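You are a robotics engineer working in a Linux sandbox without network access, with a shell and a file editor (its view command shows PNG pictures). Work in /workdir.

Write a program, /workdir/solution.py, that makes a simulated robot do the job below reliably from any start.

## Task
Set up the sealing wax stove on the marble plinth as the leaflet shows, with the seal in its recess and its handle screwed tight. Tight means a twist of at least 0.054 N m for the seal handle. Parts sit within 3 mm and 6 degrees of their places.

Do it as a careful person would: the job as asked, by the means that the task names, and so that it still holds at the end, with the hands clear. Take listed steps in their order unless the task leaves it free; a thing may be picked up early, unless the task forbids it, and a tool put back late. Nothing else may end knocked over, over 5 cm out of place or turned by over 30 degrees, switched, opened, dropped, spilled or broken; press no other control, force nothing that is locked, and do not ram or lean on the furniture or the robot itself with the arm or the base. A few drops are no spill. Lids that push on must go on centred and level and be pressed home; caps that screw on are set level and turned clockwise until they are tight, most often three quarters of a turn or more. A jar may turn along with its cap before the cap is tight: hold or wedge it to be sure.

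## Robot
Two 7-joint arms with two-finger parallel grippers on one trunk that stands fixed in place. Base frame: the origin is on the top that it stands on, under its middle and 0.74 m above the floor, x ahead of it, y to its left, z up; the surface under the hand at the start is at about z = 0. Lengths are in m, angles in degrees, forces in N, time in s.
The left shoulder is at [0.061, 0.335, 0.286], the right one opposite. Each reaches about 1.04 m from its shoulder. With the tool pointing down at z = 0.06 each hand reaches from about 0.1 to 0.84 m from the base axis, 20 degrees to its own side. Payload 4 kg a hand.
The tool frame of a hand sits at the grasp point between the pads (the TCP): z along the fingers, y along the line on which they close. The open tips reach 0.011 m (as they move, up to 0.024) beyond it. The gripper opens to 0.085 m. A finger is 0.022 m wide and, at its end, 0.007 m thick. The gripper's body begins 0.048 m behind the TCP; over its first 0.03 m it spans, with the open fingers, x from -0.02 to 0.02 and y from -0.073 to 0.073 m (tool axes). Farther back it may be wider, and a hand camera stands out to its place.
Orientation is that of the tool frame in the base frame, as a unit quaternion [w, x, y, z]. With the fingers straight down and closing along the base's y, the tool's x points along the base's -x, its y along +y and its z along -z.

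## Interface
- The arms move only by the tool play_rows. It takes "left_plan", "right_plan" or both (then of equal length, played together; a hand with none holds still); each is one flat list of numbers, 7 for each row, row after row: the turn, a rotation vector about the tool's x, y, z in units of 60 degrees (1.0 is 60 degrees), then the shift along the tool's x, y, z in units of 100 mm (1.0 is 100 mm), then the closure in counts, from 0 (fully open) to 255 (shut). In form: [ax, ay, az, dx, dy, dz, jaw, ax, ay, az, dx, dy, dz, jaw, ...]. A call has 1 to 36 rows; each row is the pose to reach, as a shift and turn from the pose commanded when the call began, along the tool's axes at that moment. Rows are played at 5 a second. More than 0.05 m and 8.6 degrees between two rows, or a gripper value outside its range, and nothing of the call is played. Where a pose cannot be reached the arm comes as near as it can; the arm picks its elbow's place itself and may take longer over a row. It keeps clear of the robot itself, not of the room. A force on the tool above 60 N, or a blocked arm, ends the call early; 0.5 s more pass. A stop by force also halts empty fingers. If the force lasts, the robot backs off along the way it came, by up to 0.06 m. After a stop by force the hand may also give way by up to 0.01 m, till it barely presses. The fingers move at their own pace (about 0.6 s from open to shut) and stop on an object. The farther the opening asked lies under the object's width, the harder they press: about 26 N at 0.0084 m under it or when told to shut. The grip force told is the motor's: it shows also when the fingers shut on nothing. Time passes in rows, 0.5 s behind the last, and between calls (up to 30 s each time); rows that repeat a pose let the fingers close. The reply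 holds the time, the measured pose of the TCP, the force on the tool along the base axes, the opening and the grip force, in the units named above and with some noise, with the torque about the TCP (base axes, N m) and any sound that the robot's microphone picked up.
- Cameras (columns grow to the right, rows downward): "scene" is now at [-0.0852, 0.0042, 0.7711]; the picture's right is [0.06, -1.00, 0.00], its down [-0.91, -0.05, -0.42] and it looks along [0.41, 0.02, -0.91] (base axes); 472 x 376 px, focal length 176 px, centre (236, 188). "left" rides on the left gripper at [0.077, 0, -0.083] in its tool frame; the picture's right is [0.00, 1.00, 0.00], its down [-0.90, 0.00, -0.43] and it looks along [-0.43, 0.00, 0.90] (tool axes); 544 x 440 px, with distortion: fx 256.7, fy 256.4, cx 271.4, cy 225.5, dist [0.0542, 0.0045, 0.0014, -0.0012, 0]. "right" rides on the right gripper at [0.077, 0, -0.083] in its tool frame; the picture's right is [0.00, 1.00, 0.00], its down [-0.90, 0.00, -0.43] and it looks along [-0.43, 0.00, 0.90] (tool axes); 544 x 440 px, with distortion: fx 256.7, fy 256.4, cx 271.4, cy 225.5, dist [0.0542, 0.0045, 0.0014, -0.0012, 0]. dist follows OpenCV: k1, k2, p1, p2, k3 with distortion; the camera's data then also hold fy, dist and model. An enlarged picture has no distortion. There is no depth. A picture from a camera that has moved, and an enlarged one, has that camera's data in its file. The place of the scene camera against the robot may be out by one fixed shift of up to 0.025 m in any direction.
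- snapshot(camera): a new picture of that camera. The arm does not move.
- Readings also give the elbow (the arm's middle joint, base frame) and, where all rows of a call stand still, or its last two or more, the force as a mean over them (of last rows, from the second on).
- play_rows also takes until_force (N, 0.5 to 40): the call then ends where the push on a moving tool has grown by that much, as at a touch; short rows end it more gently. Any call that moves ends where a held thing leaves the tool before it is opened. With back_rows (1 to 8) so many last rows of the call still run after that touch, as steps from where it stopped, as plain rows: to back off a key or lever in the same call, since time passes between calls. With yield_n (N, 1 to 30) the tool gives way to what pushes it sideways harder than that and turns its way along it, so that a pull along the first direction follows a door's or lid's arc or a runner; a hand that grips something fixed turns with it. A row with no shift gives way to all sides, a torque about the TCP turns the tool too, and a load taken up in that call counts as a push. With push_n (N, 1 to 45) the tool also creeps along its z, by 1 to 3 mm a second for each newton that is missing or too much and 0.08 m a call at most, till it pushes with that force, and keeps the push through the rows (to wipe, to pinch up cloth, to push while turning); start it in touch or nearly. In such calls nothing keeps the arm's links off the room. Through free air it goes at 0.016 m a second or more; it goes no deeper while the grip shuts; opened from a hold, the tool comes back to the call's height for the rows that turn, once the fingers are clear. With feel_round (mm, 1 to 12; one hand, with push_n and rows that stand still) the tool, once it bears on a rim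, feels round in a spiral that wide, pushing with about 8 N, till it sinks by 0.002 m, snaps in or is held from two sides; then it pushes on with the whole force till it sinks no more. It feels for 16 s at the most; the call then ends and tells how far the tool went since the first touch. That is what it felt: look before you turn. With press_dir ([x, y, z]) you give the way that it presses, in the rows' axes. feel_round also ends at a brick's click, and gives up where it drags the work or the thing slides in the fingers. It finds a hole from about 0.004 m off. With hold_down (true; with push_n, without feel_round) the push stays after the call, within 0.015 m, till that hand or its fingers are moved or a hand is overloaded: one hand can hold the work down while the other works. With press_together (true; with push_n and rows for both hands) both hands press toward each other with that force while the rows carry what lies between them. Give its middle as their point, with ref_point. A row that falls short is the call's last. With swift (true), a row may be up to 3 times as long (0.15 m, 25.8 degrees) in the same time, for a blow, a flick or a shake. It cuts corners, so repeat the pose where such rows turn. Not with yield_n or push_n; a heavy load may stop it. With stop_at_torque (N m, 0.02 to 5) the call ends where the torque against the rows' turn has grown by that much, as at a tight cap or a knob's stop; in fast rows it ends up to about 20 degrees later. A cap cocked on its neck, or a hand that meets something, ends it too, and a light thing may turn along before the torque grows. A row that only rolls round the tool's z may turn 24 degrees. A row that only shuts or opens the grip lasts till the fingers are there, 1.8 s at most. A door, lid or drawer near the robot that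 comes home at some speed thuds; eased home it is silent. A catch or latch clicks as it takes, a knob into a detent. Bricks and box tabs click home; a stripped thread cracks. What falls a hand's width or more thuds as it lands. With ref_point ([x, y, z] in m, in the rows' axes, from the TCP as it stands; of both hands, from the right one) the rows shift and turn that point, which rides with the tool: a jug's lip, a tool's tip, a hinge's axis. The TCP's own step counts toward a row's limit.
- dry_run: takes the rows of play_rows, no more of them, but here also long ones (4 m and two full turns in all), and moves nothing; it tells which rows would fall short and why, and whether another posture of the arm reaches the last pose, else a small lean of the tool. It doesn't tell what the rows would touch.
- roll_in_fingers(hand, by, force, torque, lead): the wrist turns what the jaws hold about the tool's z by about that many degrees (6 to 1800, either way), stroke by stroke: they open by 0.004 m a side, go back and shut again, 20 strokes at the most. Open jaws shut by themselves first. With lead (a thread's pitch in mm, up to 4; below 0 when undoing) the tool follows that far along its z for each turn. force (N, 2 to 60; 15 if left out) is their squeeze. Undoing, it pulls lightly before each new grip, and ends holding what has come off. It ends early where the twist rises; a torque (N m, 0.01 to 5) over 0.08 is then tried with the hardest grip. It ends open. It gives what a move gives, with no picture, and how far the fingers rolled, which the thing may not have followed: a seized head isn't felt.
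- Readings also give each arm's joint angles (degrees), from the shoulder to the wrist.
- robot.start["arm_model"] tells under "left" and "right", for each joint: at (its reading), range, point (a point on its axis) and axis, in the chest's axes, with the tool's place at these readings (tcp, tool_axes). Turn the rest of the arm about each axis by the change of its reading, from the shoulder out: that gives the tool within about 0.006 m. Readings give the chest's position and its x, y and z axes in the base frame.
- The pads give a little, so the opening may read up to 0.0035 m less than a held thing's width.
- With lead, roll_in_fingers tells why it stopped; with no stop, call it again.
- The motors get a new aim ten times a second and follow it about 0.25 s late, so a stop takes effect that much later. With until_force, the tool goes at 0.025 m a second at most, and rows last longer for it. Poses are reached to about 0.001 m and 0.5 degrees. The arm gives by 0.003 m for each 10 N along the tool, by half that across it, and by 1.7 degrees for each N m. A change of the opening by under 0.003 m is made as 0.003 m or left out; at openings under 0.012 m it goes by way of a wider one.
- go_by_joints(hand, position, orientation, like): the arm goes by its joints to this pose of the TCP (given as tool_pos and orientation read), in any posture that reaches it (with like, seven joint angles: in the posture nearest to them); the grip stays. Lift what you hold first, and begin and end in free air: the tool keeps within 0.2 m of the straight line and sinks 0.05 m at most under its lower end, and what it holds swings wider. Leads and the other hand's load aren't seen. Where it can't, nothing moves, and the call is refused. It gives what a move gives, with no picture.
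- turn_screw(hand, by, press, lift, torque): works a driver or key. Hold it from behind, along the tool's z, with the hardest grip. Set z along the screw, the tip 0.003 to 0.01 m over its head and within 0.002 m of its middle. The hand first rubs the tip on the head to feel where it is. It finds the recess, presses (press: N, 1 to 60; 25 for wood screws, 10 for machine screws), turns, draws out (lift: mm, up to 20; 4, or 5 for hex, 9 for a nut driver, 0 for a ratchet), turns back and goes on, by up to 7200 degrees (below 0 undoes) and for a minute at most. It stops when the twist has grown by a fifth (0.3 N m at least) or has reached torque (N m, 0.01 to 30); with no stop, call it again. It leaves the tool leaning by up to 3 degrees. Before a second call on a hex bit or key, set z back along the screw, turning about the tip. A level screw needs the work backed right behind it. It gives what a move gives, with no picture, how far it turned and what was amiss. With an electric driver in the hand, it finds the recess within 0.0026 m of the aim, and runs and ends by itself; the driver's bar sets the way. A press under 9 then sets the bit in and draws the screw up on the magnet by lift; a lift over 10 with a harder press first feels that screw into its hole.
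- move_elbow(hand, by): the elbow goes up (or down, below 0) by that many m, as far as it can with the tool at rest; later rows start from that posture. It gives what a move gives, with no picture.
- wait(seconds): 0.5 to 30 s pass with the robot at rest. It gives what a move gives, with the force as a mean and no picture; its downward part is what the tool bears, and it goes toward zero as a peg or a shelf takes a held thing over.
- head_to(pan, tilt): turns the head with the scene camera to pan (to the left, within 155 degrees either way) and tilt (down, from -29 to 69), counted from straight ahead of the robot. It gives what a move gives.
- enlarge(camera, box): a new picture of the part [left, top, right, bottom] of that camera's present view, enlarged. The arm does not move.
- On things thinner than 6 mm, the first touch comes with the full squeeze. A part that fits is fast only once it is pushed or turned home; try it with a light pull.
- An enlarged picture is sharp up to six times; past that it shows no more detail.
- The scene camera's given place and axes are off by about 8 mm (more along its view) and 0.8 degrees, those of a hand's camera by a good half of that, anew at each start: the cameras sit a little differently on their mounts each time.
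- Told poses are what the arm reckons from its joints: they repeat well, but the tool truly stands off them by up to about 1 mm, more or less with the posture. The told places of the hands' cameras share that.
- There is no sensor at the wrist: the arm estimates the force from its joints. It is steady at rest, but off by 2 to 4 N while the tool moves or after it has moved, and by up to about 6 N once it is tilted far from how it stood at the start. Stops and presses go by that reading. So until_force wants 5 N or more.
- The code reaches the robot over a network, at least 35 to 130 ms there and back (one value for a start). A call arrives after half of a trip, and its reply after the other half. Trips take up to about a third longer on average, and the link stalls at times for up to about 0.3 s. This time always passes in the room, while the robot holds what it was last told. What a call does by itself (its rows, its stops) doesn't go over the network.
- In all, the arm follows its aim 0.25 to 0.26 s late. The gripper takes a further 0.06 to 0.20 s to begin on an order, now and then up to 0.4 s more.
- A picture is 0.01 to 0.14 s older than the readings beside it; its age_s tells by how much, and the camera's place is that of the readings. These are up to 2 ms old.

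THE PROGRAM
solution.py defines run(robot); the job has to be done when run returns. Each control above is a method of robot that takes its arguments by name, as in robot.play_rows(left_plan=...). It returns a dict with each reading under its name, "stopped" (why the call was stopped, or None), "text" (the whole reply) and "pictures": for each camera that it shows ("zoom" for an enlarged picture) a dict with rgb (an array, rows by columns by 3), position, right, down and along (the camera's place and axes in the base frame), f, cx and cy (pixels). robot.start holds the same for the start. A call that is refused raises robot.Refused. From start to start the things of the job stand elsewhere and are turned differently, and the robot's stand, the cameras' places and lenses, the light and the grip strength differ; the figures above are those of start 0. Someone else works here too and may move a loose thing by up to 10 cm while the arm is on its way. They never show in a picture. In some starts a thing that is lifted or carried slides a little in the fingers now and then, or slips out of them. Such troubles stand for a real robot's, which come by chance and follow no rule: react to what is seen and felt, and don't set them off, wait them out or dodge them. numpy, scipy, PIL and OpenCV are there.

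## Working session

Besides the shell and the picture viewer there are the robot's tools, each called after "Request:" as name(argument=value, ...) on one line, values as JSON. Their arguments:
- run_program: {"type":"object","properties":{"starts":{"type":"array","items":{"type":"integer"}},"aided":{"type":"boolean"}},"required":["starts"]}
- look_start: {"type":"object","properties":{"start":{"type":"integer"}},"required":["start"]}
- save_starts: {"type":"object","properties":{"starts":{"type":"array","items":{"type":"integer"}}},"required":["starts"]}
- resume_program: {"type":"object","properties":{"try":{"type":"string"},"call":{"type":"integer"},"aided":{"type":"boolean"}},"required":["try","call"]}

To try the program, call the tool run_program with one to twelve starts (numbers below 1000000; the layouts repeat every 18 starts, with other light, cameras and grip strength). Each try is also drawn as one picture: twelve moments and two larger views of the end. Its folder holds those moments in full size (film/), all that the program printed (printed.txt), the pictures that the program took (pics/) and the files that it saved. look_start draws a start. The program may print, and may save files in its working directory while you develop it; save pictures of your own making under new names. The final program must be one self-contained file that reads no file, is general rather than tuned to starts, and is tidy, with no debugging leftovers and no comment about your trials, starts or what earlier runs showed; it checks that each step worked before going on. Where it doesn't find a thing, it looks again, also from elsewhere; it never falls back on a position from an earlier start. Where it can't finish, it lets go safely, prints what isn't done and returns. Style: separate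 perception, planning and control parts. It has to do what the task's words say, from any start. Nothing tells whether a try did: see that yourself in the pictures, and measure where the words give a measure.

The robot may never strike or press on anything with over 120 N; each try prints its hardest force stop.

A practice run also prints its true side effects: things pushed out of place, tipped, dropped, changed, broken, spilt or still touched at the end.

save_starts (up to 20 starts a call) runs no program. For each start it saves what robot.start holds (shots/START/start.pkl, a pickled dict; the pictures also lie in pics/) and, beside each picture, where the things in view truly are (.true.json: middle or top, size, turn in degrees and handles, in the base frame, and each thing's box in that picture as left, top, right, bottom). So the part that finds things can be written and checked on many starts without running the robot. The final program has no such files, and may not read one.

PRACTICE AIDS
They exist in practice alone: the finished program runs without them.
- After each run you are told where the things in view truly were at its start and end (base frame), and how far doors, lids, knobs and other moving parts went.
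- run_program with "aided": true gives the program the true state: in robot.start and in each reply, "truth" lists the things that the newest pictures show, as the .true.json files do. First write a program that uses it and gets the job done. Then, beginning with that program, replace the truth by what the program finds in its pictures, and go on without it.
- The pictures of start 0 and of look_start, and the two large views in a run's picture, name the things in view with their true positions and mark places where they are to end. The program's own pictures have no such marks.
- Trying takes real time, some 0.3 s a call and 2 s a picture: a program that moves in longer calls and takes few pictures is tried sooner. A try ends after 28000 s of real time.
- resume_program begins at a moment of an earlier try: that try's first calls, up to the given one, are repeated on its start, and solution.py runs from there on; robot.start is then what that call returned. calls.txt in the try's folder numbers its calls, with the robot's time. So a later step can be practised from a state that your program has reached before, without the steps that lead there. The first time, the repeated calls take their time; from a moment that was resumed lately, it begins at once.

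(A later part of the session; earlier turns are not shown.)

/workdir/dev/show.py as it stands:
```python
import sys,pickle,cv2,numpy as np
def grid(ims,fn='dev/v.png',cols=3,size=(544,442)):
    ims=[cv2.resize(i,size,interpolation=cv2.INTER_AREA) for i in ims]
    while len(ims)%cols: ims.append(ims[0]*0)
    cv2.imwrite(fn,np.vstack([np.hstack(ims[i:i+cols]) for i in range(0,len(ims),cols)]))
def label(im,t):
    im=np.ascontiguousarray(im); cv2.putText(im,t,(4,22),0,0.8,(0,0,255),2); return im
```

```bash
cd /workdir && cat src/30_planning.py
```

```text
# ======================================================================================
# Planning: what the arms reach, how to hold a part, where to put it, and the way there
# ======================================================================================

SHOULDERS = {"left": np.array([0.061, 0.335, 0.286]), "right": np.array([0.061, -0.335, 0.286])}
UPPER_ARM, FOREARM, WRIST_TO_TOOL = 0.421, 0.3144, 0.3095
FINGER_PLAY = 9  # mm that the jaws open wider than a part
ROW_SHIFT, ROW_TURN = 0.04, 8.0

TRUNK = Shape("trunk", [Round(DARK, [(0, 45), (800, 45)])]
              + [Round(WHITE, [(0, 50), (340, 50)], shift(shoulder * [1, 1, 0])) for shoulder in SHOULDERS.values()])
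# The room behind the board that is left to the leaning leaflet, from the board's middle.
LEAFLET_ROOM = Shape("leaflet", [Block(WHITE, (40, 620, 300), at(158, 0, 0) @ turn(Y, 27) @ at(20, 0, 150))])


# The pads close on point, where the part is width wide; their tips reach one of bites beyond it
# and one of offsets to the side (all mm).
Hold = namedtuple("Hold", "point width bites offsets", defaults=[(0,)])
# The holds are in order of preference. The part sinks by depth (mm) into its seat, with the tool
# leaning by lean at most. Between two grasps it can be set down on the board at any of tilts.
Handling = namedtuple("Handling", "holds depth lean tilts")
HANDLING = {
    TEA_LIGHT: Handling([Hold((0, 0, 8), 38, (6, 1, -1))], 5, 15, (0, 15, 90)),
    PILLAR: Handling([Hold((0, 0, 45), 12, (10, 4), (0, 6, -6))], 9, 62, (90,)),
    PLATE: Handling([Hold((0, 0, 4), 58, (7, 2))], 9, 15, (0,)),
    SPOON: Handling([Hold((-58, 0, 8.7), 12, (6, 3.5))], 9, 25, (0,)),
    HEAD: Handling([Hold((0, 0, 7), 24, (5, 2, -1))], 6, 15, (0, 15, 30, 90, 125)),
    HANDLE: Handling([Hold((0, 0, 57), 29, (10, 6), (0, 5, -5)), Hold((0, 0, 7), 19, (6, 4), (0, 5, -5))], 4, 3, (0, 84)),
}

Posture = namedtuple("Posture", "stretch elbow forward bend roll")
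Grip = namedtuple("Grip", "pose width")  # the tool's pose in the part's frame, and the part's width in mm
Transfer = namedtuple("Transfer", "side grip goal")


def lean_of(tools):
    return angle_between(tools[..., :3, 2], -Z)


def raised(pose, height):
    return shift(height * Z) @ pose


def posture(side, tools):
    """How the arm stands for these tool poses with its elbow up.

    forward is the upper arm's lean, bend the wrist's, and roll the last joint's reading.
    """
    along_tool = tools[..., :3, 2]
    line = tools[..., :3, 3] - WRIST_TO_TOOL * along_tool - SHOULDERS[side]
    stretch, along = length(line), unit(line)
    hinge = unit(np.cross(Z, along))
    to_elbow = ((UPPER_ARM ** 2 - FOREARM ** 2 + stretch ** 2) / (2 * stretch))[..., None]
    elbow = to_elbow * along + np.sqrt(np.maximum(UPPER_ARM ** 2 - to_elbow ** 2, 0)) * np.cross(along, hinge)
    wrist_axis = unit(np.cross(line - elbow, along_tool) + 1e-6 * hinge)
    wrist_axis *= np.where((wrist_axis * hinge).sum(-1) < 0, -1, 1)[..., None]
    roll = np.arctan2(*((tools[..., :3, 0] * axis).sum(-1) for axis in (wrist_axis, np.cross(along_tool, wrist_axis))))
    return Posture(stretch, elbow + SHOULDERS[side], 90 - angle_between(elbow, np.cross(hinge, Z)),
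                   angle_between(line - elbow, along_tool), np.degrees(roll) * -np.sign(SHOULDERS[side][1]))


def strain(side, tools):
    """The cost of standing at these tool poses: it grows towards the arm's limits and is infinite past them."""
    stretch, elbow, forward, bend, roll = posture(side, tools)
    from_mast = np.cross(unit((elbow - SHOULDERS[side]) * [1, 1, 0]), SHOULDERS[side])[..., 2]
    from_mast = np.where(elbow[..., 1] / SHOULDERS[side][1] < 0.6, abs(from_mast), 1)
    cost = (lean_of(tools) / 40) ** 2 + (roll / 360) ** 2
    for value, easy, limit in ((stretch, 0.30, 0.254), (stretch, 0.55, 0.70), (forward, 10, -15),
                               (bend, 90, 112), (abs(roll), 105, 168), (from_mast, 0.16, 0.10)):
        share = np.maximum((value - easy) / (limit - easy), 0)
        cost += np.where(share > 1, np.inf, 2 * share ** 2)
    return cost


def hand_points(tool, gap_mm):
    """Points on the hand, and the margin that each wants: the farther from the tips, the more."""
    skin = hand(gap_mm).skin
    return carry(tool, skin), 0.06 * (skin[:, 2].max() - skin[:, 2])


def obstacles(scene, *left_out):
    fixed = [Thing(TRUNK, np.eye(4))]
    if scene.board:
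        fixed += [scene.board, Thing(LEAFLET_ROOM, shift(scene.board.pose[:3, 3]))]
    return fixed + scene.others(*left_out)


def clearance(things, points, margins=0.0):
    """How far the points stay from the table and the things, beyond their margins."""
    margins = np.broadcast_to(margins, len(points))
    least = (points[:, 2] - margins).min()
    for thing in things:
        near = length(points - thing.middle) - thing.shape.radius - margins < least
        if near.any():
            least = min(least, (thing.distance(points[near]) - margins[near]).min())
    return least


def crowding(things, tool, width):
    """The cost of opening and closing the hand at this pose: infinite where it would touch something."""
    least = clearance(things, *hand_points(tool, width + FINGER_PLAY))
    if least > 0.5 * MM:
        least = min(least, clearance(things, *hand_points(tool, width)))
    return 2 * np.exp((0.5 - least / MM) / 1.5) if least > 0.5 * MM else np.inf


def grasps(thing):
    """The grips in which the thing can be taken from above, and their costs."""
    order, up = thing.shape.order, thing.pose[2, :3]
    first = unit(np.cross(up, Z)) if order == 0 and abs(up[2]) < 0.95 else Y
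    frames = []
    for spin in range(0, 360, {0: 15, 1: 180, 4: 90}[order]):
        closing = carry(turn(Z, spin), first)
        if abs(closing @ up) < 0.5:
            down = unit(closing * (closing @ up) - up)
            frames.append(np.eye(4))
            frames[-1][:3, :3] = np.c_[np.cross(closing, down), closing, down]
    grips, costs = [], []
    for rank, hold in enumerate(HANDLING[thing.shape].holds):
        for lean, bite, offset in product(range(-60, 61, 10), hold.bites, hold.offsets):
            approach = turn(Y, lean) @ at(offset, 0, bite - tip_reach(hold.width * MM) / MM)
            grips += [Grip(pose, hold.width) for pose in at(*hold.point) @ np.reshape(frames, (-1, 4, 4)) @ approach]
            costs += [2 * rank + 0.08 * (hold.bites[0] - bite) + 0.05 * abs(offset)] * len(frames)
    return grips, np.array(costs)


@dataclass
class Goals:
    """Poses to bring a part to, their costs, and how far the tool may lean there."""
    poses: np.ndarray
    costs: np.ndarray
    lean: float = 90.0


def seat_goals(shape, seat):
    poses = np.array([seat @ turn(Z, spin) for spin in range(0, 360, 360 // shape.order if shape.order else 15)])
    return Goals(poses, np.zeros(len(poses)), HANDLING[shape].lean)


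def open_places(scene, thing, count=5):
    """Places on the board with room all round for the hand, near the thing and the plinth."""
    grid = product(span(-0.10, 0.06, 0.02), span(-0.36, 0.36, 0.02), [BOARD_TOP + 8 * MM])
    places = carry(scene.board.pose, np.array(list(grid)))
    others = scene.others(thing)
    room = np.min([other.distance(places) for other in others], 0) - thing.shape.radius
    tools = np.array([shift(place + 0.06 * Z) @ turn(X, 180) for place in places])
    costs = np.minimum(*(strain(side, tools) for side in SHOULDERS)) + np.exp((0.04 - room) / 0.012)
    for anchor in [thing] + [other for other in others if other.shape is PLINTH]:
        costs += 2 * length(places - anchor.middle)
    chosen = []
    for k in np.argsort(costs):
        if len(chosen) < count and room[k] > 0.012 and all(length(places[k] - place) > 0.07 for place, _ in chosen):
            chosen.append((places[k], costs[k]))
    return chosen


def staging_goals(scene, thing):
    """Poses on the open board in which the thing can wait for another grasp; the more upright the better."""
    axis, tilt = aligning(Z, thing.pose[:3, 2])
    poses, costs = [], []
    for (place, cost), new_tilt in product(open_places(scene, thing), HANDLING[thing.shape].tilts):
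        if new_tilt < tilt + 14:
            rest = Thing(thing.shape, turn(axis, new_tilt - tilt) @ thing.pose)
            rest.pose = shift([*-rest.middle[:2], BOARD_TOP - rest.bottom]) @ rest.pose
            poses += [shift(place * [1, 1, 0]) @ turn(Z, yaw) @ rest.pose for yaw in range(0, 360, 30)]
            costs += [cost + new_tilt / 8] * 12
    return Goals(np.reshape(poses, (-1, 4, 4)), np.array(costs))


@lru_cache(maxsize=None)
def hand_corners(gap_mm):
    skin = hand(gap_mm).skin
    return skin[ConvexHull(skin).vertices].astype(np.float32)


def transfers(scene, thing, goals, tools, held=None):
    """Ways to bring the thing to one of the goals, the best first.

    tools maps each arm that may do it to its present pose; held is the grip if it has the thing already.
    """
    things = obstacles(scene, thing)
    grips, grip_costs = ([held], 0) if held else grasps(thing)
    if not grips or not len(goals.poses):
        return
    poses = np.array([grip.pose for grip in grips])
    picks, puts = thing.pose @ poses, goals.poses[:, None] @ poses
    possible = np.nonzero(lean_of(puts) <= goals.lean)
    lowest = (puts[possible][:, 2, :3].astype(np.float32) @ hand_corners(grips[0].width).T).min(1)
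    possible = tuple(index[lowest + puts[possible][:, 2, 3] > BOARD_TOP] for index in possible)
    costs = np.full((len(tools), *puts.shape[:2]), np.inf)
    for k, (side, tool) in enumerate(tools.items()):
        costs[k][possible] = strain(side, puts[possible])
        costs[k] += goals.costs[:, None] + grip_costs
        costs[k] += effort(tool, puts) if held else strain(side, picks) + effort(tool, picks) + effort(picks, puts) / 2
    pick_checked, put_checked = np.full(len(grips), bool(held)), np.zeros(puts.shape[:2], bool)
    for _ in range(2500):
        arm, goal, grasp = np.unravel_index(costs.argmin(), costs.shape)
        if np.isinf(costs[arm, goal, grasp]):
            return
        if not pick_checked[grasp]:
            costs[:, :, grasp] += crowding(things, picks[grasp], grips[grasp].width)
            pick_checked[grasp] = True
        elif not put_checked[goal, grasp]:
            costs[:, goal, grasp] += crowding(things, puts[goal, grasp], grips[grasp].width)
            put_checked[goal, grasp] = True
        else:
            yield Transfer(list(tools)[arm], grips[grasp], goals.poses[goal])
            alike = effort(puts[goal, grasp], puts) if held else effort(picks[grasp], picks)
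            costs[arm] = np.where(alike < 0.05, np.inf, costs[arm])


def effort(a, b):
    """A rough cost of moving the tool between two poses."""
    cosine = ((a[..., :3, :3] * b[..., :3, :3]).sum((-1, -2)) - 1) / 2
    return np.arccos(np.clip(cosine, -1, 1)) / 6 + length(a[..., :3, 3] - b[..., :3, 3])


def apart(a, b):
    """The distance and the angle between two poses."""
    return length(a[:3, 3] - b[:3, 3]), length(rotation_vector(inverse(a) @ b))


def line(start, end, step=ROW_SHIFT):
    """The poses of a straight move, one for each row."""
    distance, angle = apart(start, end)
    turning = rotation_vector(inverse(start) @ end)
    count = max(1, int(np.ceil(max(distance / step, angle / ROW_TURN))))
    return [shift((end - start)[:3, 3] * share) @ start @ turn(turning, share)
            for share in np.arange(1, count + 1) / count]


def swing(side, start, end, roll):
    """The poses of a move round the arm's base, turning the way that keeps the last joint off its stops."""
    base = SHOULDERS[side] * [1, 1, 0]

    def polar(pose):
        axis, lean = aligning(-Z, pose[:3, 2])
        x, y, z = pose[:3, 3] - base
        return np.r_[np.hypot(x, y), heading(pose[:3, 3] - base), z, heading((turn(axis, -lean) @ pose)[:3, 0]), axis * lean]

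    def between(a, b, count):
        return np.array([shift(base + carry(turn(Z, azimuth), np.array([radius, 0, z])))
                         @ turn(lean) @ turn(Z, yaw) @ turn(X, 180)
                         for radius, azimuth, z, yaw, *lean in np.linspace(a, b, count + 1)])

    def most_roll(poses):
        rolls = np.unwrap(posture(side, poses).roll, period=360)
        return abs(rolls[-1] + 360 * np.round((roll - rolls[0]) / 360))

    first, last = polar(start), polar(end)
    last[3] = first[3] + wrap(last[3] - first[3])
    last = min((last + 360 * laps * np.eye(7)[3] for laps in (0, 1, -1)), key=lambda b: most_roll(between(first, b, 24)))
    rough = between(first, last, 24)
    steps = np.max([apart(a, b) for a, b in zip(rough, rough[1:])], 0) / [ROW_SHIFT, ROW_TURN]
    return list(between(first, last, max(1, int(np.ceil(24 * steps.max()))))[1:])


def route(side, start, end, roll, things, gap_mm, load=np.zeros((0, 3))):
    """The lowest way from start to end that keeps the hand, and the points of its load, clear of the things."""
    def room(tool):
        points, margins = hand_points(tool, gap_mm)
        return clearance(things, np.vstack([points[::3], carry(tool, load)]), np.r_[margins[::3], np.zeros(len(load))])

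    if effort(start, end) < 0.04:
        return line(start, end)
    for height in min(start[2, 3], end[2, 3]) + np.arange(0, 0.22, 0.025):
        above_start, above_end = (raised(pose, max(0, height - pose[2, 3])) for pose in (start, end))
        across = swing(side, above_start, above_end, roll)
        wanted = min(18 * MM, room(above_start) - MM, room(above_end) - MM) if height > max(start[2, 3], end[2, 3]) + 0.05 else 18 * MM
        if all(room(tool) > wanted for tool in [above_start] + across):
            up = line(start, above_start) if height > start[2, 3] + MM else []
            return up + across + (line(above_end, end) if height > end[2, 3] + MM else [])
    return None


def vantage(side, point, height, yaw=0.0, lean=0.0):
    """The tool pose that puts the camera so high, looking at point from the side given by yaw."""
    tool = turn(Z, yaw) @ turn(Y, lean) @ turn(X, 180)
    camera = tool @ CAMERA_MOUNT
    eye = point + camera[:3, 2] * (height - point[2]) / camera[2, 2]
    return shift(eye - camera[:3, 3]) @ tool
```

```bash
cd /workdir && cat solution.py && cat dev/env.py dev/par.sh dev/t7.py dev/t8.py
```

```text
import numpy as np, cv2, pickle
from scipy.spatial.transform import Rotation as Rot
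def q2R(q): return Rot.from_quat([q[1],q[2],q[3],q[0]]).as_matrix()
def R2q(R):
    q=Rot.from_matrix(R).as_quat(); return [float(q[3]),float(q[0]),float(q[1]),float(q[2])]
DOWN=np.diag([-1.,1,-1])
def Rz(d): return Rot.from_euler('z',d,degrees=True).as_matrix()
def Ry(d): return Rot.from_euler('y',d,degrees=True).as_matrix()
def Rx(d): return Rot.from_euler('x',d,degrees=True).as_matrix()
class Arm:
    def __init__(s,robot,side):
        s.r=robot; s.side=side; s.last=robot.start; s.jaw=0; s.cmd=None
    @property
    def p(s): return np.array(s.last[s.side+'_tool_pos'])
    @property
    def R(s): return q2R(s.last[s.side+'_orientation'])
    def move(s,p,R=None,jaw=None,step=0.04,astep=8,hold=1,**kw):
        p=np.array(p,float); R=s.R if R is None else R
        if jaw is not None: s.jaw=jaw
        while True:
            p0,R0=(s.p,s.R) if s.cmd is None else s.cmd
            d=R0.T@(p-p0); rv=Rot.from_matrix(R0.T@R).as_rotvec(degrees=True)
            n=max(1,int(np.ceil(max(np.linalg.norm(d)/step,np.linalg.norm(rv)/astep))))
            rows=[]
            for i in range(1,min(n,34)+1): rows+=list(rv*i/n/60)+list(d*i/n/0.1)+[s.jaw]
            rows+=rows[-7:]*hold
            s.last=s.r.play_rows(**{s.side+'_plan':[float(x) for x in rows]},**kw)
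            k=min(n,34)/n; s.cmd=None if s.last['stopped'] else (p0+R0@d*k,R0@Rot.from_rotvec(rv*k,degrees=True).as_matrix())
            if n<=34 or s.last['stopped']: return s.last
def rodr(a,t):
    K=np.array([[0,-a[2],a[1]],[a[2],0,-a[0]],[-a[1],a[0],0]])
    return np.eye(3)+np.sin(t)[:,None,None]*K+(1-np.cos(t))[:,None,None]*(K@K)
class Chain:
    def __init__(s,start,side):
        m=start['arm_model'][side]; c=np.array(start['chest position'])
        s.q0=np.radians(m['at']); s.lim=np.radians(m['range']); s.pt=np.array(m['point'])+c
        s.ax=np.array(m['axis']); s.ax/=np.linalg.norm(s.ax,axis=1)[:,None]
        s.tcp=np.array(m['tcp'])+c; s.R0=Rot.from_matrix(np.array(m['tool_axes']).T).as_matrix()
    def fk(s,q):
        n=len(q); R=np.tile(np.eye(3),(n,1,1)); t=np.zeros((n,3)); P=[];A=[]
        for i in range(7):
            P.append(R@s.pt[i]+t); A.append(R@s.ax[i])
            R=R@rodr(s.ax[i],q[:,i]-s.q0[i]); t=P[-1]-R@s.pt[i]
        return R@s.tcp+t,R@s.R0,np.stack(P,1),np.stack(A,1)
    def ik(s,p,R,q,it=40):
        q=q.copy()
        for k in range(it):
            pp,RR,P,A=s.fk(q)
            e=np.hstack([p-pp,0.3*Rot.from_matrix(R@RR.transpose(0,2,1)).as_rotvec()])
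            J=np.concatenate([np.cross(A,pp[:,None]-P),0.3*A],2).transpose(0,2,1)
            dq=(J.transpose(0,2,1)@np.linalg.solve(J@J.transpose(0,2,1)+1e-3*np.eye(6),e[...,None]))[...,0]
            dq*=np.minimum(1,0.6/(np.abs(dq).max(1,keepdims=True)+1e-9))
            q+=dq
            q[:,::2]=(q[:,::2]+np.pi)%(2*np.pi)-np.pi
        ok=(np.linalg.norm(e,axis=1)<1e-3)
        marg=np.degrees(np.minimum(q-s.lim[:,0],s.lim[:,1]-q).min(1))
        return q,ok,marg,P
def goto(A,p,R,verbose=True):
    ch=Chain(A.r.start,A.side); rng=np.random.default_rng(0)
    cur=np.radians(A.last[A.side+'_joint angles'])
    seeds=cur+rng.normal(size=(150,7))*np.array([.8,.3,.8,.2,1,.5,2])
    q,ok,marg,P=ch.ik(np.array(p),R,seeds)
    cost=np.abs(q-cur).max(1)*10-np.minimum(marg,25)*2-P[:,3,2]*150+np.where(ok&(marg>2),0,1e6)
    i=np.argmin(cost)
    if cost[i]>1e5: print('no ik',p); return False
    try:
        t=A.last['time_s']
        A.last=A.r.go_by_joints(hand=A.side,position=[float(x) for x in p],orientation=R2q(R),like=[float(x) for x in np.degrees(q[i])])
        A.cmd=None
        if verbose: print('goto',np.round(np.degrees(q[i])),A.last[A.side+'_joint angles'],np.round(A.p-p,4),A.last['stopped'],round(A.last['time_s']-t,1))
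        return True
    except A.r.Refused as e:
        print('refused',e); return False
def lookpose(tgt,dist,yaw,tilt,side=0):
    R=Rz(yaw)@Rx(side)@Ry(25.4-tilt)@DOWN; al=R@np.array([-0.43,0,0.903])
    return np.array(tgt)-al*dist-R@np.array([0.077,0,-0.083]),R
LOG=[]
def shoot(A,half,name,c=(271,225)):
    st=A.r.wait(seconds=0.5); A.last=st
    r=A.r.enlarge(camera=A.side,box=[c[0]-half,c[1]-half*0.81,c[0]+half,c[1]+half*0.81])
    LOG.append(dict(name=name,side=A.side,pic=r['pictures']['zoom'],st={k:v for k,v in st.items() if k not in('pictures','text')}))
def look(A,tgt,dist,yaw,tilt,half,name,side=0):
    p,R=lookpose(tgt,dist,yaw,tilt,side)
    if goto(A,p+[0,0,0.06],R):
        A.move(p,R); shoot(A,half,name); A.move(p+[0,0,0.06],R)

def rep(A,tag):
    s=A.last; h=A.side
    print(tag,s['time_s'],s[h+'_tool_pos'],'F',s[h+'_ft_force'],'T',s[h+'_torque'],'gap',s[h+'_finger_gap'],s[h+'_grip_force'],(s['stopped'] or '')[:90],[ (k,v) for k,v in s.items() if k not in A.r.start and 'allow' not in k and 'stopped' not in k and 'mean' not in k])
def jaw(w): return float(np.clip(255*(1-w/0.0855),0,255))
def truth(A,name,cam=None):
    t=[t for t in A.r.wait(seconds=0.5)['truth'] if t['name']==name]
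    print('   ',[(x['centre'],x['yaw'],x['tilt'],x['foot_top_z']) for x in t]); return t[0] if t else None
def back(pic,u,z):
    d=pic['along']+pic['right']*(u[0]-pic['cx'])/pic['f']+pic['down']*(u[1]-pic['cy'])/pic['f']
    return pic['position']+d*(z-pic['position'][2])/d[2]
def direction(A,c,z):
    p,Q=lookpose(c,0.2,0,0); A.move(p,Q); shoot(A,80,'top')
    pic=LOG[-1]['pic']; hsv=cv2.cvtColor(pic['rgb'],cv2.COLOR_RGB2HSV)
    m=((hsv[...,0]<30)&(hsv[...,1]>70)).astype(np.uint8)
    n,lab,st,ce=cv2.connectedComponentsWithStats(cv2.morphologyEx(m,cv2.MORPH_OPEN,np.ones((5,5))))
    k=1+np.argmax(st[1:,4]/(1+np.linalg.norm(ce[1:]-[272,221],axis=1)/30))
    v,u=np.nonzero(lab==k); U=np.c_[u,v].astype(float); mu=U.mean(0); e=np.linalg.eigh(np.cov(U.T))[1][:,1]
    t=(U-mu)@e
    if t.max()<-t.min(): e=-e
    d=back(pic,mu+e*50,z)-back(pic,mu,z); return d/np.linalg.norm(d)

TR={}
def note(r):
    for t in r.get('truth',[]):
        if t['name']=='brass pillar': TR['pillar %d %d'%(round(t['centre'][0]*100),round(t['centre'][1]*100))]=t
        else: TR[t['name']]=t
def boxed(A,box,name,st):
    try: r=A.r.enlarge(camera=A.side,box=[float(b) for b in box])
    except A.r.Refused as e: print('refused',name,box,e); return
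    note(r); LOG.append(dict(name=name,side=A.side,box=box,pic=r['pictures']['zoom'],st={k:v for k,v in st.items() if k not in('pictures','text')},truth=r.get('truth')))
def aimed(A,c,rad,name,st):
    R=q2R(st[A.side+'_orientation']); p=np.array(st[A.side+'_tool_pos'])
    q=(Ry(-25.4)@Rz(90)).T@(R.T@(np.array(c)-p)-[0.077,0,-0.083])
    if q[2]<0.03: return
    x=q[:2]/q[2]; u=257*x*(1+0.054*x@x)+[271.4,225.5]; h=np.clip(257*rad/q[2],37,200); half=np.array([h*1.23,h])
    if (u<0).any() or (u>[544,440]).any(): print('outside',name,A.side); return
    u=np.clip(u,half,[543,439]-half); boxed(A,[*(u-half),*(u+half)],name,st)
def run(robot):
  L=Arm(robot,'left'); R=Arm(robot,'right'); note(robot.start)
  try:
    L.move([0.267,0.2,0.357],DOWN); R.last=L.last; R.move([0.267,-0.24,0.357],DOWN); st=robot.wait(seconds=0.5)
    print('settle',np.array(st['right_tool_pos'])-R.p)
    for A in (L,R):
        boxed(A,[81,0,461,305],'wide',st); boxed(A,[131,213,411,439],'fingers',st)
    pil=sorted(k for k in TR if k.startswith('pillar'))
    for n,rad in (('square seal head',0.04),('seal handle',0.06),('melting spoon',0.08),('tea light',0.04),('stove plate',0.06),('marble plinth',0.11),(pil[0],0.06)):
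        if n in TR:
            for A in (L,R): aimed(A,TR[n]['centre'],rad,'far '+n,st)
    for A,names in ((L,(pil[0],'stove plate','tea light','marble plinth')),(R,('melting spoon','seal handle','square seal head','marble plinth'))):
        base=np.array([0.06,0.335 if A is L else -0.335])
        A.move(A.p,A.R,jaw=jaw(0.045),hold=0)
        for n in names:
            if n not in TR: continue
            c=np.array(TR[n]['centre']); d=c[:2]-base; r=np.linalg.norm(d); xy=base+d/r*max(r,0.22)
            for yaw in ((0,-100) if n=='marble plinth' else (0,)):
                A.move([*xy,0.14],Rz(yaw*(1 if A is L else -1))@DOWN); s2=robot.wait(seconds=0.5)
                print(n,'settle',np.round(np.array(s2[A.side+'_tool_pos'])-A.p,4),np.round(A.p-[*xy,0.14],4),A.last['stopped'])
                aimed(A,c,0.095 if n=='marble plinth' else 0.06,'near '+n,s2)
        if A is L: L.move([0.3,0.45,0.3],DOWN)
    for p,Q in (([0.1,-0.3,0.05],DOWN),([0.3,-0.2,0.1],Rz(-170)@DOWN)):
        d=R.R.T@(np.array(p)-R.p); rv=Rot.from_matrix(R.R.T@Q).as_rotvec(degrees=True)
        t=robot.dry_run(right_plan=[*(rv/60),*(d/0.1),0]); print(t['text'])
  finally:
    pickle.dump(dict(log=LOG,truth=TR,start={k:v for k,v in robot.start.items() if k!='pictures'}),open('log.pkl','wb'))
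import sys,pickle,cv2,numpy as np,glob,time
sys.path.insert(0,'/workdir/dev')
from show import *
def load(*names):
    g={'__name__':'sol'}
    import types
    m=types.ModuleType('sol'); sys.modules['sol']=m
    for f in sorted(glob.glob('/workdir/src/*.py')):
        if not names or any(n in f for n in names): exec(compile(open(f).read(),f,'exec'),m.__dict__)
    return m
S=load()
globals().update({k:v for k,v in S.__dict__.items() if not k.startswith('__')})
def toolpose(st,side):
    q=st[side+'_orientation']; T=shift(st[side+'_tool_pos']); T[:3,:3]=Rotation.from_quat([*q[1:],q[0]]).as_matrix(); return T
def toldcam(p):
    T=shift(p['position']); T[:3,:3]=np.array([p['right'],p['down'],p['along']]).T; return T
def draw(view,items,zoom=1,others=()):
    im=np.clip(view.rgb[...,::-1],0,255).astype(np.uint8); im=cv2.resize(im,None,fx=zoom,fy=zoom,interpolation=cv2.INTER_CUBIC)
    for shape,pose in items:
        e=view.edges(shape,pose,others)
        for u,o in zip(e.pixels,e.outline): cv2.circle(im,tuple(np.round(((u+0.5)*zoom-0.5)*16).astype(int).tolist()),18,(0,255,0) if o else (0,0,255),-1,cv2.LINE_AA,4)
    return im
np.set_printoptions(precision=2,suppress=True,linewidth=200)
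STARTS=[0,1,2,3,5,6,7,10,11,12,13,14]
def data(s): return pickle.load(open(f'/workdir/runs/012_start{s}/log.pkl','rb'))

def setup(s):
    d=data(s); V={}
    for side in ('left','right'):
        E=[e for e in d['log'] if e['side']==side]
        cam=Camera(CAMERA_MOUNT,board_blue(E[0]['pic']['rgb']))
        cam.mount,q=calibrate(E[1]['pic'],cam,E[1]['st'][side+'_finger_gap'])
        for e in E: V.setdefault(e['name'],[]).append(View(e['pic'],cam,toolpose(e['st'],side),e['st'][side+'_finger_gap']))
    return d,V
export OMP_NUM_THREADS=1 OPENBLAS_NUM_THREADS=1
(python dev/$1 0 1 2 3 5 6 > /tmp/a.txt 2>&1 & python dev/$1 7 10 11 12 13 14 > /tmp/b.txt 2>&1; wait); cat /tmp/a.txt /tmp/b.txt
# scenes for offline planning tests
from env import *
NAMES={PLINTH:'marble plinth',TEA_LIGHT:'tea light',PLATE:'stove plate',SPOON:'melting spoon',HEAD:'square seal head',HANDLE:'seal handle'}
for s in [int(a) for a in sys.argv[1:]]:
    d,V=setup(s); W=V['wide']; sc=Scene(); sc.find_board(W)
    for h in sc.things[:4]: sc.things.append(Thing(PILLAR,h.pose@at(0,0,3)))
    for shape,n in NAMES.items():
        c=sc.spot(shape,W,sc.things); far=min(V['far '+n],key=lambda v:abs(v.eye[1]-c[0][1][1,3]))
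        f=sc.recognise(shape,c[0][1],[far]+V.get('near '+n,[])[:1],sc.things); th=Thing(shape,f.pose); sc.things.append(th)
        e=length(th.middle[:2]-d['truth'][n]['centre'][:2])/MM
        if e>2 or f.support[-1]<0.45: print(s,n,'err',e,f.support)
    pickle.dump((sc.board.pose,[(t.shape.name,t.pose) for t in sc.things]),open(f'/workdir/dev/scene{s}.pkl','wb'))
from env import *
SH={v.name:v for v in vars(S).values() if isinstance(v,Shape)}
def load_scene(s):
    b,th=pickle.load(open(f'/workdir/dev/scene{s}.pkl','rb')); sc=Scene(); sc.board=Thing(BOARD,b); sc.things=[Thing(SH[n],p) for n,p in th]; return sc
def seats(P):
    return [(TEA_LIGHT,P@at(RING_X,0,24))]+[(PILLAR,P@at(RING_X+x,y,15)) for x,y in CORNERS]+[(PLATE,P@at(RING_X,0,72)),(SPOON,P@at(RING_X,0,80)),(HEAD,P@at(RECESS_X,0,18)),(HANDLE,P@at(RECESS_X,0,41))]
def pd(side,T):
    p=posture(side,T); return f"lean{lean_of(T):.0f} d{p.stretch:.2f} f{p.forward:.0f} b{p.bend:.0f} r{p.roll:.0f}"
if __name__=='__main__':
  for s in [int(a) for a in sys.argv[1:]]:
    sc=load_scene(s); P=[t for t in sc.things if t.shape is PLINTH][0].pose; done=[]
    tools={'left':shift([0.39,0.15,0.34])@turn(X,180),'right':shift([0.39,-0.19,0.34])@turn(X,180)}
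    print(s)
    for shape,seat in seats(P):
        th=[t for t in sc.things if t.shape is shape and t not in done][0]; done.append(th)
        for k in range(4):
            t0=time.time(); tr=next(transfers(sc,th,seat_goals(shape,seat),tools),None); kind='seat'
            if tr is None: tr=next(transfers(sc,th,staging_goals(sc,th),tools),None); kind='stage'
            if tr is None: print('   ',shape.name,'NO PLAN',time.time()-t0); break
            pick,put=th.pose@tr.grip.pose,tr.goal@tr.grip.pose; t1=time.time()
            O=obstacles(sc,th); c=[crowding(O,T,tr.grip.width) for T in (pick,put)]
            r=route(tr.side,raised(pick,0.045),raised(put,0.04),posture(tr.side,pick).roll,O,tr.grip.width,carry(inverse(tr.grip.pose),shape.skin[::4]))
            odd=kind!='seat' or max(c)>0.9 or max(strain(tr.side,pick),strain(tr.side,put))>0.9 or r is None or t1-t0>1.5
            if odd: print(f"   {shape.name[-6:]:6} {kind} t{angle_between(th.pose[:3,2],Z):.0f}>{angle_between(tr.goal[:3,2],Z):.0f} {tr.side[0]} w{tr.grip.width} | {pd(tr.side,pick)} | {pd(tr.side,put)} | c{np.array(c)} rows {r and len(r)} {t1-t0:.1f}s {time.time()-t1:.1f}s")
            th.pose=tr.goal; tools[tr.side]=raised(put,0.06)
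            if kind=='seat': break
            ax,ti=aligning(th.pose[:3,2],Z)
            if ti<40: th.pose=turn_about(th.middle,ax,ti)@th.pose; th.pose=raised(th.pose,BOARD_TOP-th.bottom)
```

View /workdir/start0/pics/000_scene.png

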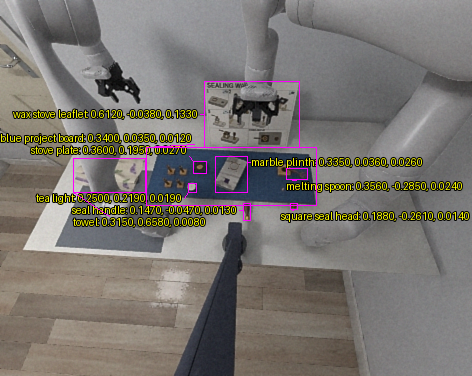

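```bash
cd /workdir && ls runs/012_start0 runs/012_start0/pics | head -80; ls shots/0 shots/0/pics; cat shots/0/pics/*scene.true.json | head -c 3500; cat runs/012_start0/calls.txt | head -40
```

```text
runs/012_start0:
calls.txt
film
film.png
log.pkl
pics
printed.txt
solution.py

runs/012_start0/pics:
000_left.json
000_left.png
000_right.json
000_right.png
000_scene.json
000_scene.png
005_zoom.json
005_zoom.png
006_zoom.json
006_zoom.png
007_zoom.json
007_zoom.png
008_zoom.json
008_zoom.png
009_zoom.json
009_zoom.png
010_zoom.json
010_zoom.png
011_zoom.json
011_zoom.png
012_zoom.json
012_zoom.png
013_zoom.json
013_zoom.png
014_zoom.json
014_zoom.png
015_zoom.json
015_zoom.png
016_zoom.json
016_zoom.png
017_zoom.json
017_zoom.png
018_zoom.json
018_zoom.png
023_zoom.json
023_zoom.png
026_zoom.json
026_zoom.png
030_zoom.json
030_zoom.png
033_zoom.json
033_zoom.png
037_zoom.json
037_zoom.png
043_zoom.json
043_zoom.png
047_zoom.json
047_zoom.png
050_zoom.json
050_zoom.png
054_zoom.json
054_zoom.png
058_zoom.json
058_zoom.png
shots/0:
pics
start.pkl

shots/0/pics:
000_left.json
000_left.png
000_left.true.json
000_right.json
000_right.png
000_right.true.json
000_scene.json
000_scene.png
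000_scene.true.json
{"time_s": 0.0, "things": [{"name": "marble plinth", "centre": [0.335, 0.036, 0.026], "size": [0.17, 0.1, 0.029], "yaw": 160.0, "tilt": 0, "foot_top_z": [0.011, 0.04], "box": [215, 156, 247, 192]}, {"name": "tea light", "centre": [0.25, 0.219, 0.019], "size": [0.038, 0.038, 0.016], "yaw": 139.0, "tilt": 0, "foot_top_z": [0.011, 0.027], "box": [188, 183, 196, 192]}, {"name": "brass pillar", "centre": [0.26, 0.275, 0.046], "size": [0.012, 0.012, 0.066], "yaw": -90.0, "tilt": 0, "foot_top_z": [0.013, 0.079]}, {"name": "brass pillar", "centre": [0.33, 0.275, 0.046], "size": [0.012, 0.012, 0.066], "yaw": -90.0, "tilt": 0, "foot_top_z": [0.013, 0.079]}, {"name": "stove plate", "centre": [0.36, 0.195, 0.027], "size": [0.058, 0.058, 0.008], "yaw": -90.0, "tilt": 0, "foot_top_z": [0.023, 0.031], "box": [193, 161, 206, 173]}, {"name": "melting spoon", "centre": [0.356, -0.285, 0.024], "size": [0.106, 0.036, 0.024], "yaw": -109.0, "tilt": 1, "foot_top_z": [0.011, 0.037], "box": [286, 168, 307, 179]}, {"name": "square seal head", "centre": [0.188, -0.261, 0.014], "size": [0.024, 0.024, 0.027], "yaw": 88.0, "tilt": 0, "foot_top_z": [0.0, 0.027], "box": [290, 203, 297, 209]}, {"name": "seal handle", "centre": [0.147, -0.047, 0.013], "size": [0.029, 0.029, 0.075], "yaw": -99.0, "tilt": 84, "foot_top_z": [-0.01, 0.036], "box": [243, 203, 250, 220]}, {"name": "blue project board", "centre": [0.34, 0.035, 0.012], "size": [0.8, 0.28, 0.024], "yaw": -90.0, "tilt": 0, "foot_top_z": [0.0, 0.024], "box": [146, 147, 316, 205]}, {"name": "wax stove leaflet", "centre": [0.612, -0.038, 0.133], "size": [0.42, 0.193, 0.265], "yaw": -89.0, "tilt": 0, "foot_top_z": [0.0, 0.265], "box": [204, 81, 299, 147]}, {"name": "towel", "centre": [0.315, 0.658, 0.008], "corners": [[0.201, 0.511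, 0.016], [0.399, 0.496, 0.001], [0.434, 0.808, 0.003], [0.252, 0.822, 0.001]], "top_z": 0.044, "own_corners": [[0.434, 0.808, 0.003], [0.252, 0.822, 0.001], [0.238, 0.507, 0.001], [0.368, 0.501, 0.001]], "lies_open": 0.44, "box": [73, 158, 145, 192]}]}1 4.1 s play_rows
2 6.1 s play_rows
3 7.2 s wait
4 7.3 s enlarge
5 7.4 s enlarge
6 7.5 s enlarge
7 7.6 s enlarge
8 7.7 s enlarge
9 7.8 s enlarge
10 7.9 s enlarge
11 8.0 s enlarge
12 8.1 s enlarge
13 8.2 s enlarge
14 8.3 s enlarge
15 8.4 s enlarge
16 8.6 s enlarge
17 8.7 s enlarge
18 10.0 s play_rows
19 12.0 s play_rows
20 13.1 s wait
21 13.2 s enlarge
22 14.6 s play_rows
23 15.7 s wait
24 15.8 s enlarge
25 17.2 s play_rows
26 18.3 s wait
27 18.4 s enlarge
28 20.4 s play_rows
29 21.5 s wait
30 21.6 s enlarge
31 25.0 s play_rows
32 26.1 s wait
33 26.1 s enlarge
34 29.7 s play_rows
35 31.0 s play_rows
36 33.0 s play_rows
37 34.1 s wait
38 34.2 s enlarge
39 36.6 s play_rows
40 37.7 s wait
```

```bash
cd /workdir && cat dev/show.py && python - <<'E'
import cv2,numpy as np
fs=['005','007','023','026','030','033','037','043','047','050','054','058']
ims=[cv2.imread(f'runs/012_start0/pics/{f}_zoom.png') for f in fs]
ims=[cv2.resize(i,(408,330)) for i in ims]
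cv2.imwrite('dev/v.png',np.vstack([np.hstack(ims[i:i+4]) for i in (0,4,8)]))
E
ls runs/002_start0/pics runs/003_start0/pics; cat dev/exp10.py | tail -90
```

```text
import sys,pickle,cv2,numpy as np
def grid(ims,fn='dev/v.png',cols=3,size=(544,442)):
    ims=[cv2.resize(i,size,interpolation=cv2.INTER_AREA) for i in ims]
    while len(ims)%cols: ims.append(ims[0]*0)
    cv2.imwrite(fn,np.vstack([np.hstack(ims[i:i+cols]) for i in range(0,len(ims),cols)]))
def label(im,t):
    im=np.ascontiguousarray(im); cv2.putText(im,t,(4,22),0,0.8,(0,0,255),2); return im
runs/002_start0/pics:
000_left.json
000_left.png
000_right.json
000_right.png
000_scene.json
000_scene.png
003_scene.json
003_scene.png
004_zoom.json
004_zoom.png
006_right.json
006_right.png
007_zoom.json
007_zoom.png
008_zoom.json
008_zoom.png
009_zoom.json
009_zoom.png
010_zoom.json
010_zoom.png
011_zoom.json
011_zoom.png

runs/003_start0/pics:
000_left.json
000_left.png
000_right.json
000_right.png
000_scene.json
000_scene.png
003_zoom.json
003_zoom.png
006_zoom.json
006_zoom.png
008_zoom.json
008_zoom.png
010_zoom.json
010_zoom.png
013_zoom.json
013_zoom.png
015_zoom.json
015_zoom.png
018_zoom.json
018_zoom.png
020_zoom.json
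020_zoom.png
023_zoom.json
023_zoom.png
025_zoom.json
025_zoom.png
028_zoom.json
028_zoom.png
030_zoom.json
030_zoom.png
032_zoom.json
032_zoom.png
        A.move(p,R); shoot(A,half,name); A.move(p+[0,0,0.06],R)

def rep(A,tag):
    s=A.last; h=A.side
    print(tag,s['time_s'],s[h+'_tool_pos'],'F',s[h+'_ft_force'],'T',s[h+'_torque'],'gap',s[h+'_finger_gap'],s[h+'_grip_force'],(s['stopped'] or '')[:90],[ (k,v) for k,v in s.items() if k not in A.r.start and 'allow' not in k and 'stopped' not in k and 'mean' not in k])
def jaw(w): return float(np.clip(255*(1-w/0.0855),0,255))
def truth(A,name,cam=None):
    t=[t for t in A.r.wait(seconds=0.5)['truth'] if t['name']==name]
    print('   ',[(x['centre'],x['yaw'],x['tilt'],x['foot_top_z']) for x in t]); return t[0] if t else None
def back(pic,u,z):
    d=pic['along']+pic['right']*(u[0]-pic['cx'])/pic['f']+pic['down']*(u[1]-pic['cy'])/pic['f']
    return pic['position']+d*(z-pic['position'][2])/d[2]
def direction(A,c,z):
    p,Q=lookpose(c,0.2,0,0); A.move(p,Q); shoot(A,80,'top')
    pic=LOG[-1]['pic']; hsv=cv2.cvtColor(pic['rgb'],cv2.COLOR_RGB2HSV)
    m=((hsv[...,0]<30)&(hsv[...,1]>70)).astype(np.uint8)
    n,lab,st,ce=cv2.connectedComponentsWithStats(cv2.morphologyEx(m,cv2.MORPH_OPEN,np.ones((5,5))))
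    k=1+np.argmax(st[1:,4]/(1+np.linalg.norm(ce[1:]-[272,221],axis=1)/30))
    v,u=np.nonzero(lab==k); U=np.c_[u,v].astype(float); mu=U.mean(0); e=np.linalg.eigh(np.cov(U.T))[1][:,1]
    t=(U-mu)@e
    if t.max()<-t.min(): e=-e
    d=back(pic,mu+e*50,z)-back(pic,mu,z); return d/np.linalg.norm(d)

def full(A,name):
    t=[t for t in A.r.wait(seconds=0.5)['truth'] if t['name']==name]
    print('   ',t); return t[0] if t else None
def run(robot):
  L=Arm(robot,'left'); R=Arm(robot,'right')
  T={t['name']:t for t in robot.start['truth']}
  var={231:'A',180:'B',218:'C'}[int(robot.start['pictures']['scene']['f']+0.5)]; print('variant',var)
  try:
    pl=T['marble plinth']; ax=Rz(pl['yaw'])[:,0]; rec=np.array(pl['centre'])+0.052*ax; rec=rec[:2]
    w90=lambda a:(a+45)%90-45
    L.move([0.35,0.35,0.3])
    h=T['square seal head']; c=np.array(h['centre'])[:2]; Q=Rz(w90(h['yaw']))@DOWN
    R.move([*c,0.12],Q,jaw=jaw(0.04)); R.move([*c,0.043],Q); R.move([*c,0.043],Q,jaw=255,hold=0); rep(R,'head')
    R.move([*c,0.1],Q); Q=Rz(w90(pl['yaw']))@DOWN; R.move([*rec,0.1],Q); R.move([*rec,0.072],Q)
    R.move([*rec,0.055],Q,step=0.004,hold=0,until_force=6); rep(R,'down')
    if R.p[2]>0.065:
        R.last=robot.play_rows(right_plan=[0,0,0,0,0,0,255]*3,push_n=12,feel_round=3); R.cmd=None; rep(R,'feel')
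    R.move(R.p,Q,jaw=jaw(0.04),hold=0); R.move([*rec,0.12],Q); full(R,'square seal head')
    hd=T['seal handle']; c=np.array(hd['centre']); d=direction(R,c,0.022); c=np.array(truth(R,'seal handle')['centre']); yaw=np.degrees(np.arctan2(d[1],d[0])); print('dir',yaw)
    al=35
    k=c-d*0.022; k[2]=0.0245
    Q=Rz(yaw)@Ry(-al)@DOWN; g=k-Q[:,2]*0.017
    if not goto(R,g-Q[:,2]*0.08,Q):
        Q=Q@Rz(180); goto(R,g-Q[:,2]*0.08,Q)
    R.move(g,Q,jaw=jaw(0.042)); R.move(g,Q,jaw=255,hold=0); rep(R,'handle'); R.move(g+[0,0,0.15],Q)
    axis=d*np.cos(np.radians(6))+[0,0,-np.sin(np.radians(6))]
    foot=Q.T@(k+axis*0.0595-g)
    up=Rot.from_rotvec(np.cross(axis,[0,0,-1])/np.linalg.norm(np.cross(axis,[0,0,-1]))*np.radians(84)).as_matrix()@Q
    st=np.array([0.36,-0.19])
    for want in (30,50,10,70):
        Q2=Rz(want-np.degrees(np.arctan2(up[1,2],up[0,2])))@up
        if goto(R,np.array([*st,0.15])-Q2@foot,Q2): break
    R.move(np.array([*st,0.02])-Q2@foot,Q2)
    R.move(np.array([*st,0.0])-Q2@foot,Q2,step=0.004,hold=0,until_force=6); rep(R,'down'); print('foot',R.p+Q2@foot); truth(R,'seal handle')
    p=R.p; R.move(p,Q2,jaw=jaw(0.045),hold=0); R.move(p-Q2[:,2]*0.05,Q2); R.move(p-Q2[:,2]*0.05+[0,0,0.08],Q2); t=truth(R,'seal handle')
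    st=np.array(t['centre'][:2])
    Q=Rz(-20)@DOWN
    if not goto(R,[*st,0.17],Q): R.move([*st,0.17],Q)
    z=0.011+0.057+0.017
    R.move([*st,z],Q,jaw=jaw(0.04)); R.move([*st,z],Q,jaw=255,hold=0); rep(R,'grip'); full(R,'seal handle')
    R.move([*st,z+0.07],Q); shoot(R,110,'held',(271,260))
    off=np.array([0.002,0.001]) if var=='C' else np.zeros(2)
    R.move([*(rec+off),z+0.07],Q);  R.move([*(rec+off),z+0.05],Q); shoot(R,110,'over',(271,260)); full(R,'seal handle')
    R.move([*(rec+off),z+0.025],Q,step=0.003,hold=0,until_force=6); rep(R,'down'); print('foot z',R.p[2]-z+0.011); full(R,'seal handle')
    if var=='C':
        R.last=robot.play_rows(right_plan=[0,0,0,0,0,0,255]*3,push_n=10,feel_round=4); R.cmd=None; rep(R,'feel'); print('foot z',R.p[2]-z+0.011); full(R,'seal handle')
    if var=='B':
        for i in range(14):
            lim=R.last["right joints allow a turn about the tool's z of"]; print(lim)
            rows=[]
            for j in range(1,7): rows+=[0,0,j*15/60,0,0,0,255]
            R.last=robot.play_rows(right_plan=rows,push_n=5,stop_at_torque=0.08); R.cmd=None; rep(R,'turn'); print('foot z',R.p[2]-z+0.011, R.last['right_joint angles']); full(R,'seal handle'); 
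            if R.last['stopped']: 
                print(R.last['text']); full(R,'marble plinth'); break
            if i%2:
                p=R.p; R.move(p,R.R,jaw=jaw(0.04),hold=0); R.move(p,R.R@Rz(-90),astep=22,hold=0); R.move(p,R.R@Rz(-90),astep=22); R.move(p,R.R,jaw=255,hold=0)
        R.move(R.p,R.R,jaw=jaw(0.04),hold=0)
    else:
      for i in range(4):
        kw=dict(by=360,lead=1.25,force=6,torque=0.07) if var=='A' else dict(by=360,lead=1.25,force=15,torque=0.1)
        R.last=robot.roll_in_fingers(hand='right',**kw); R.cmd=None; rep(R,'roll'); print(R.last['text'].split('head pan')[1]); 
        full(R,'seal handle'); full(R,'marble plinth')
        if 'twist' in R.last['text']: break
    R.jaw=jaw(0.045); shoot(R,110,'rolled',(271,290)); R.move([*rec,0.2],R.R); full(R,'seal handle')
    look(R,[*rec,0.07],0.2,0,50,80,'end')
  finally:
    pickle.dump(LOG,open('log.pkl','wb'))
```

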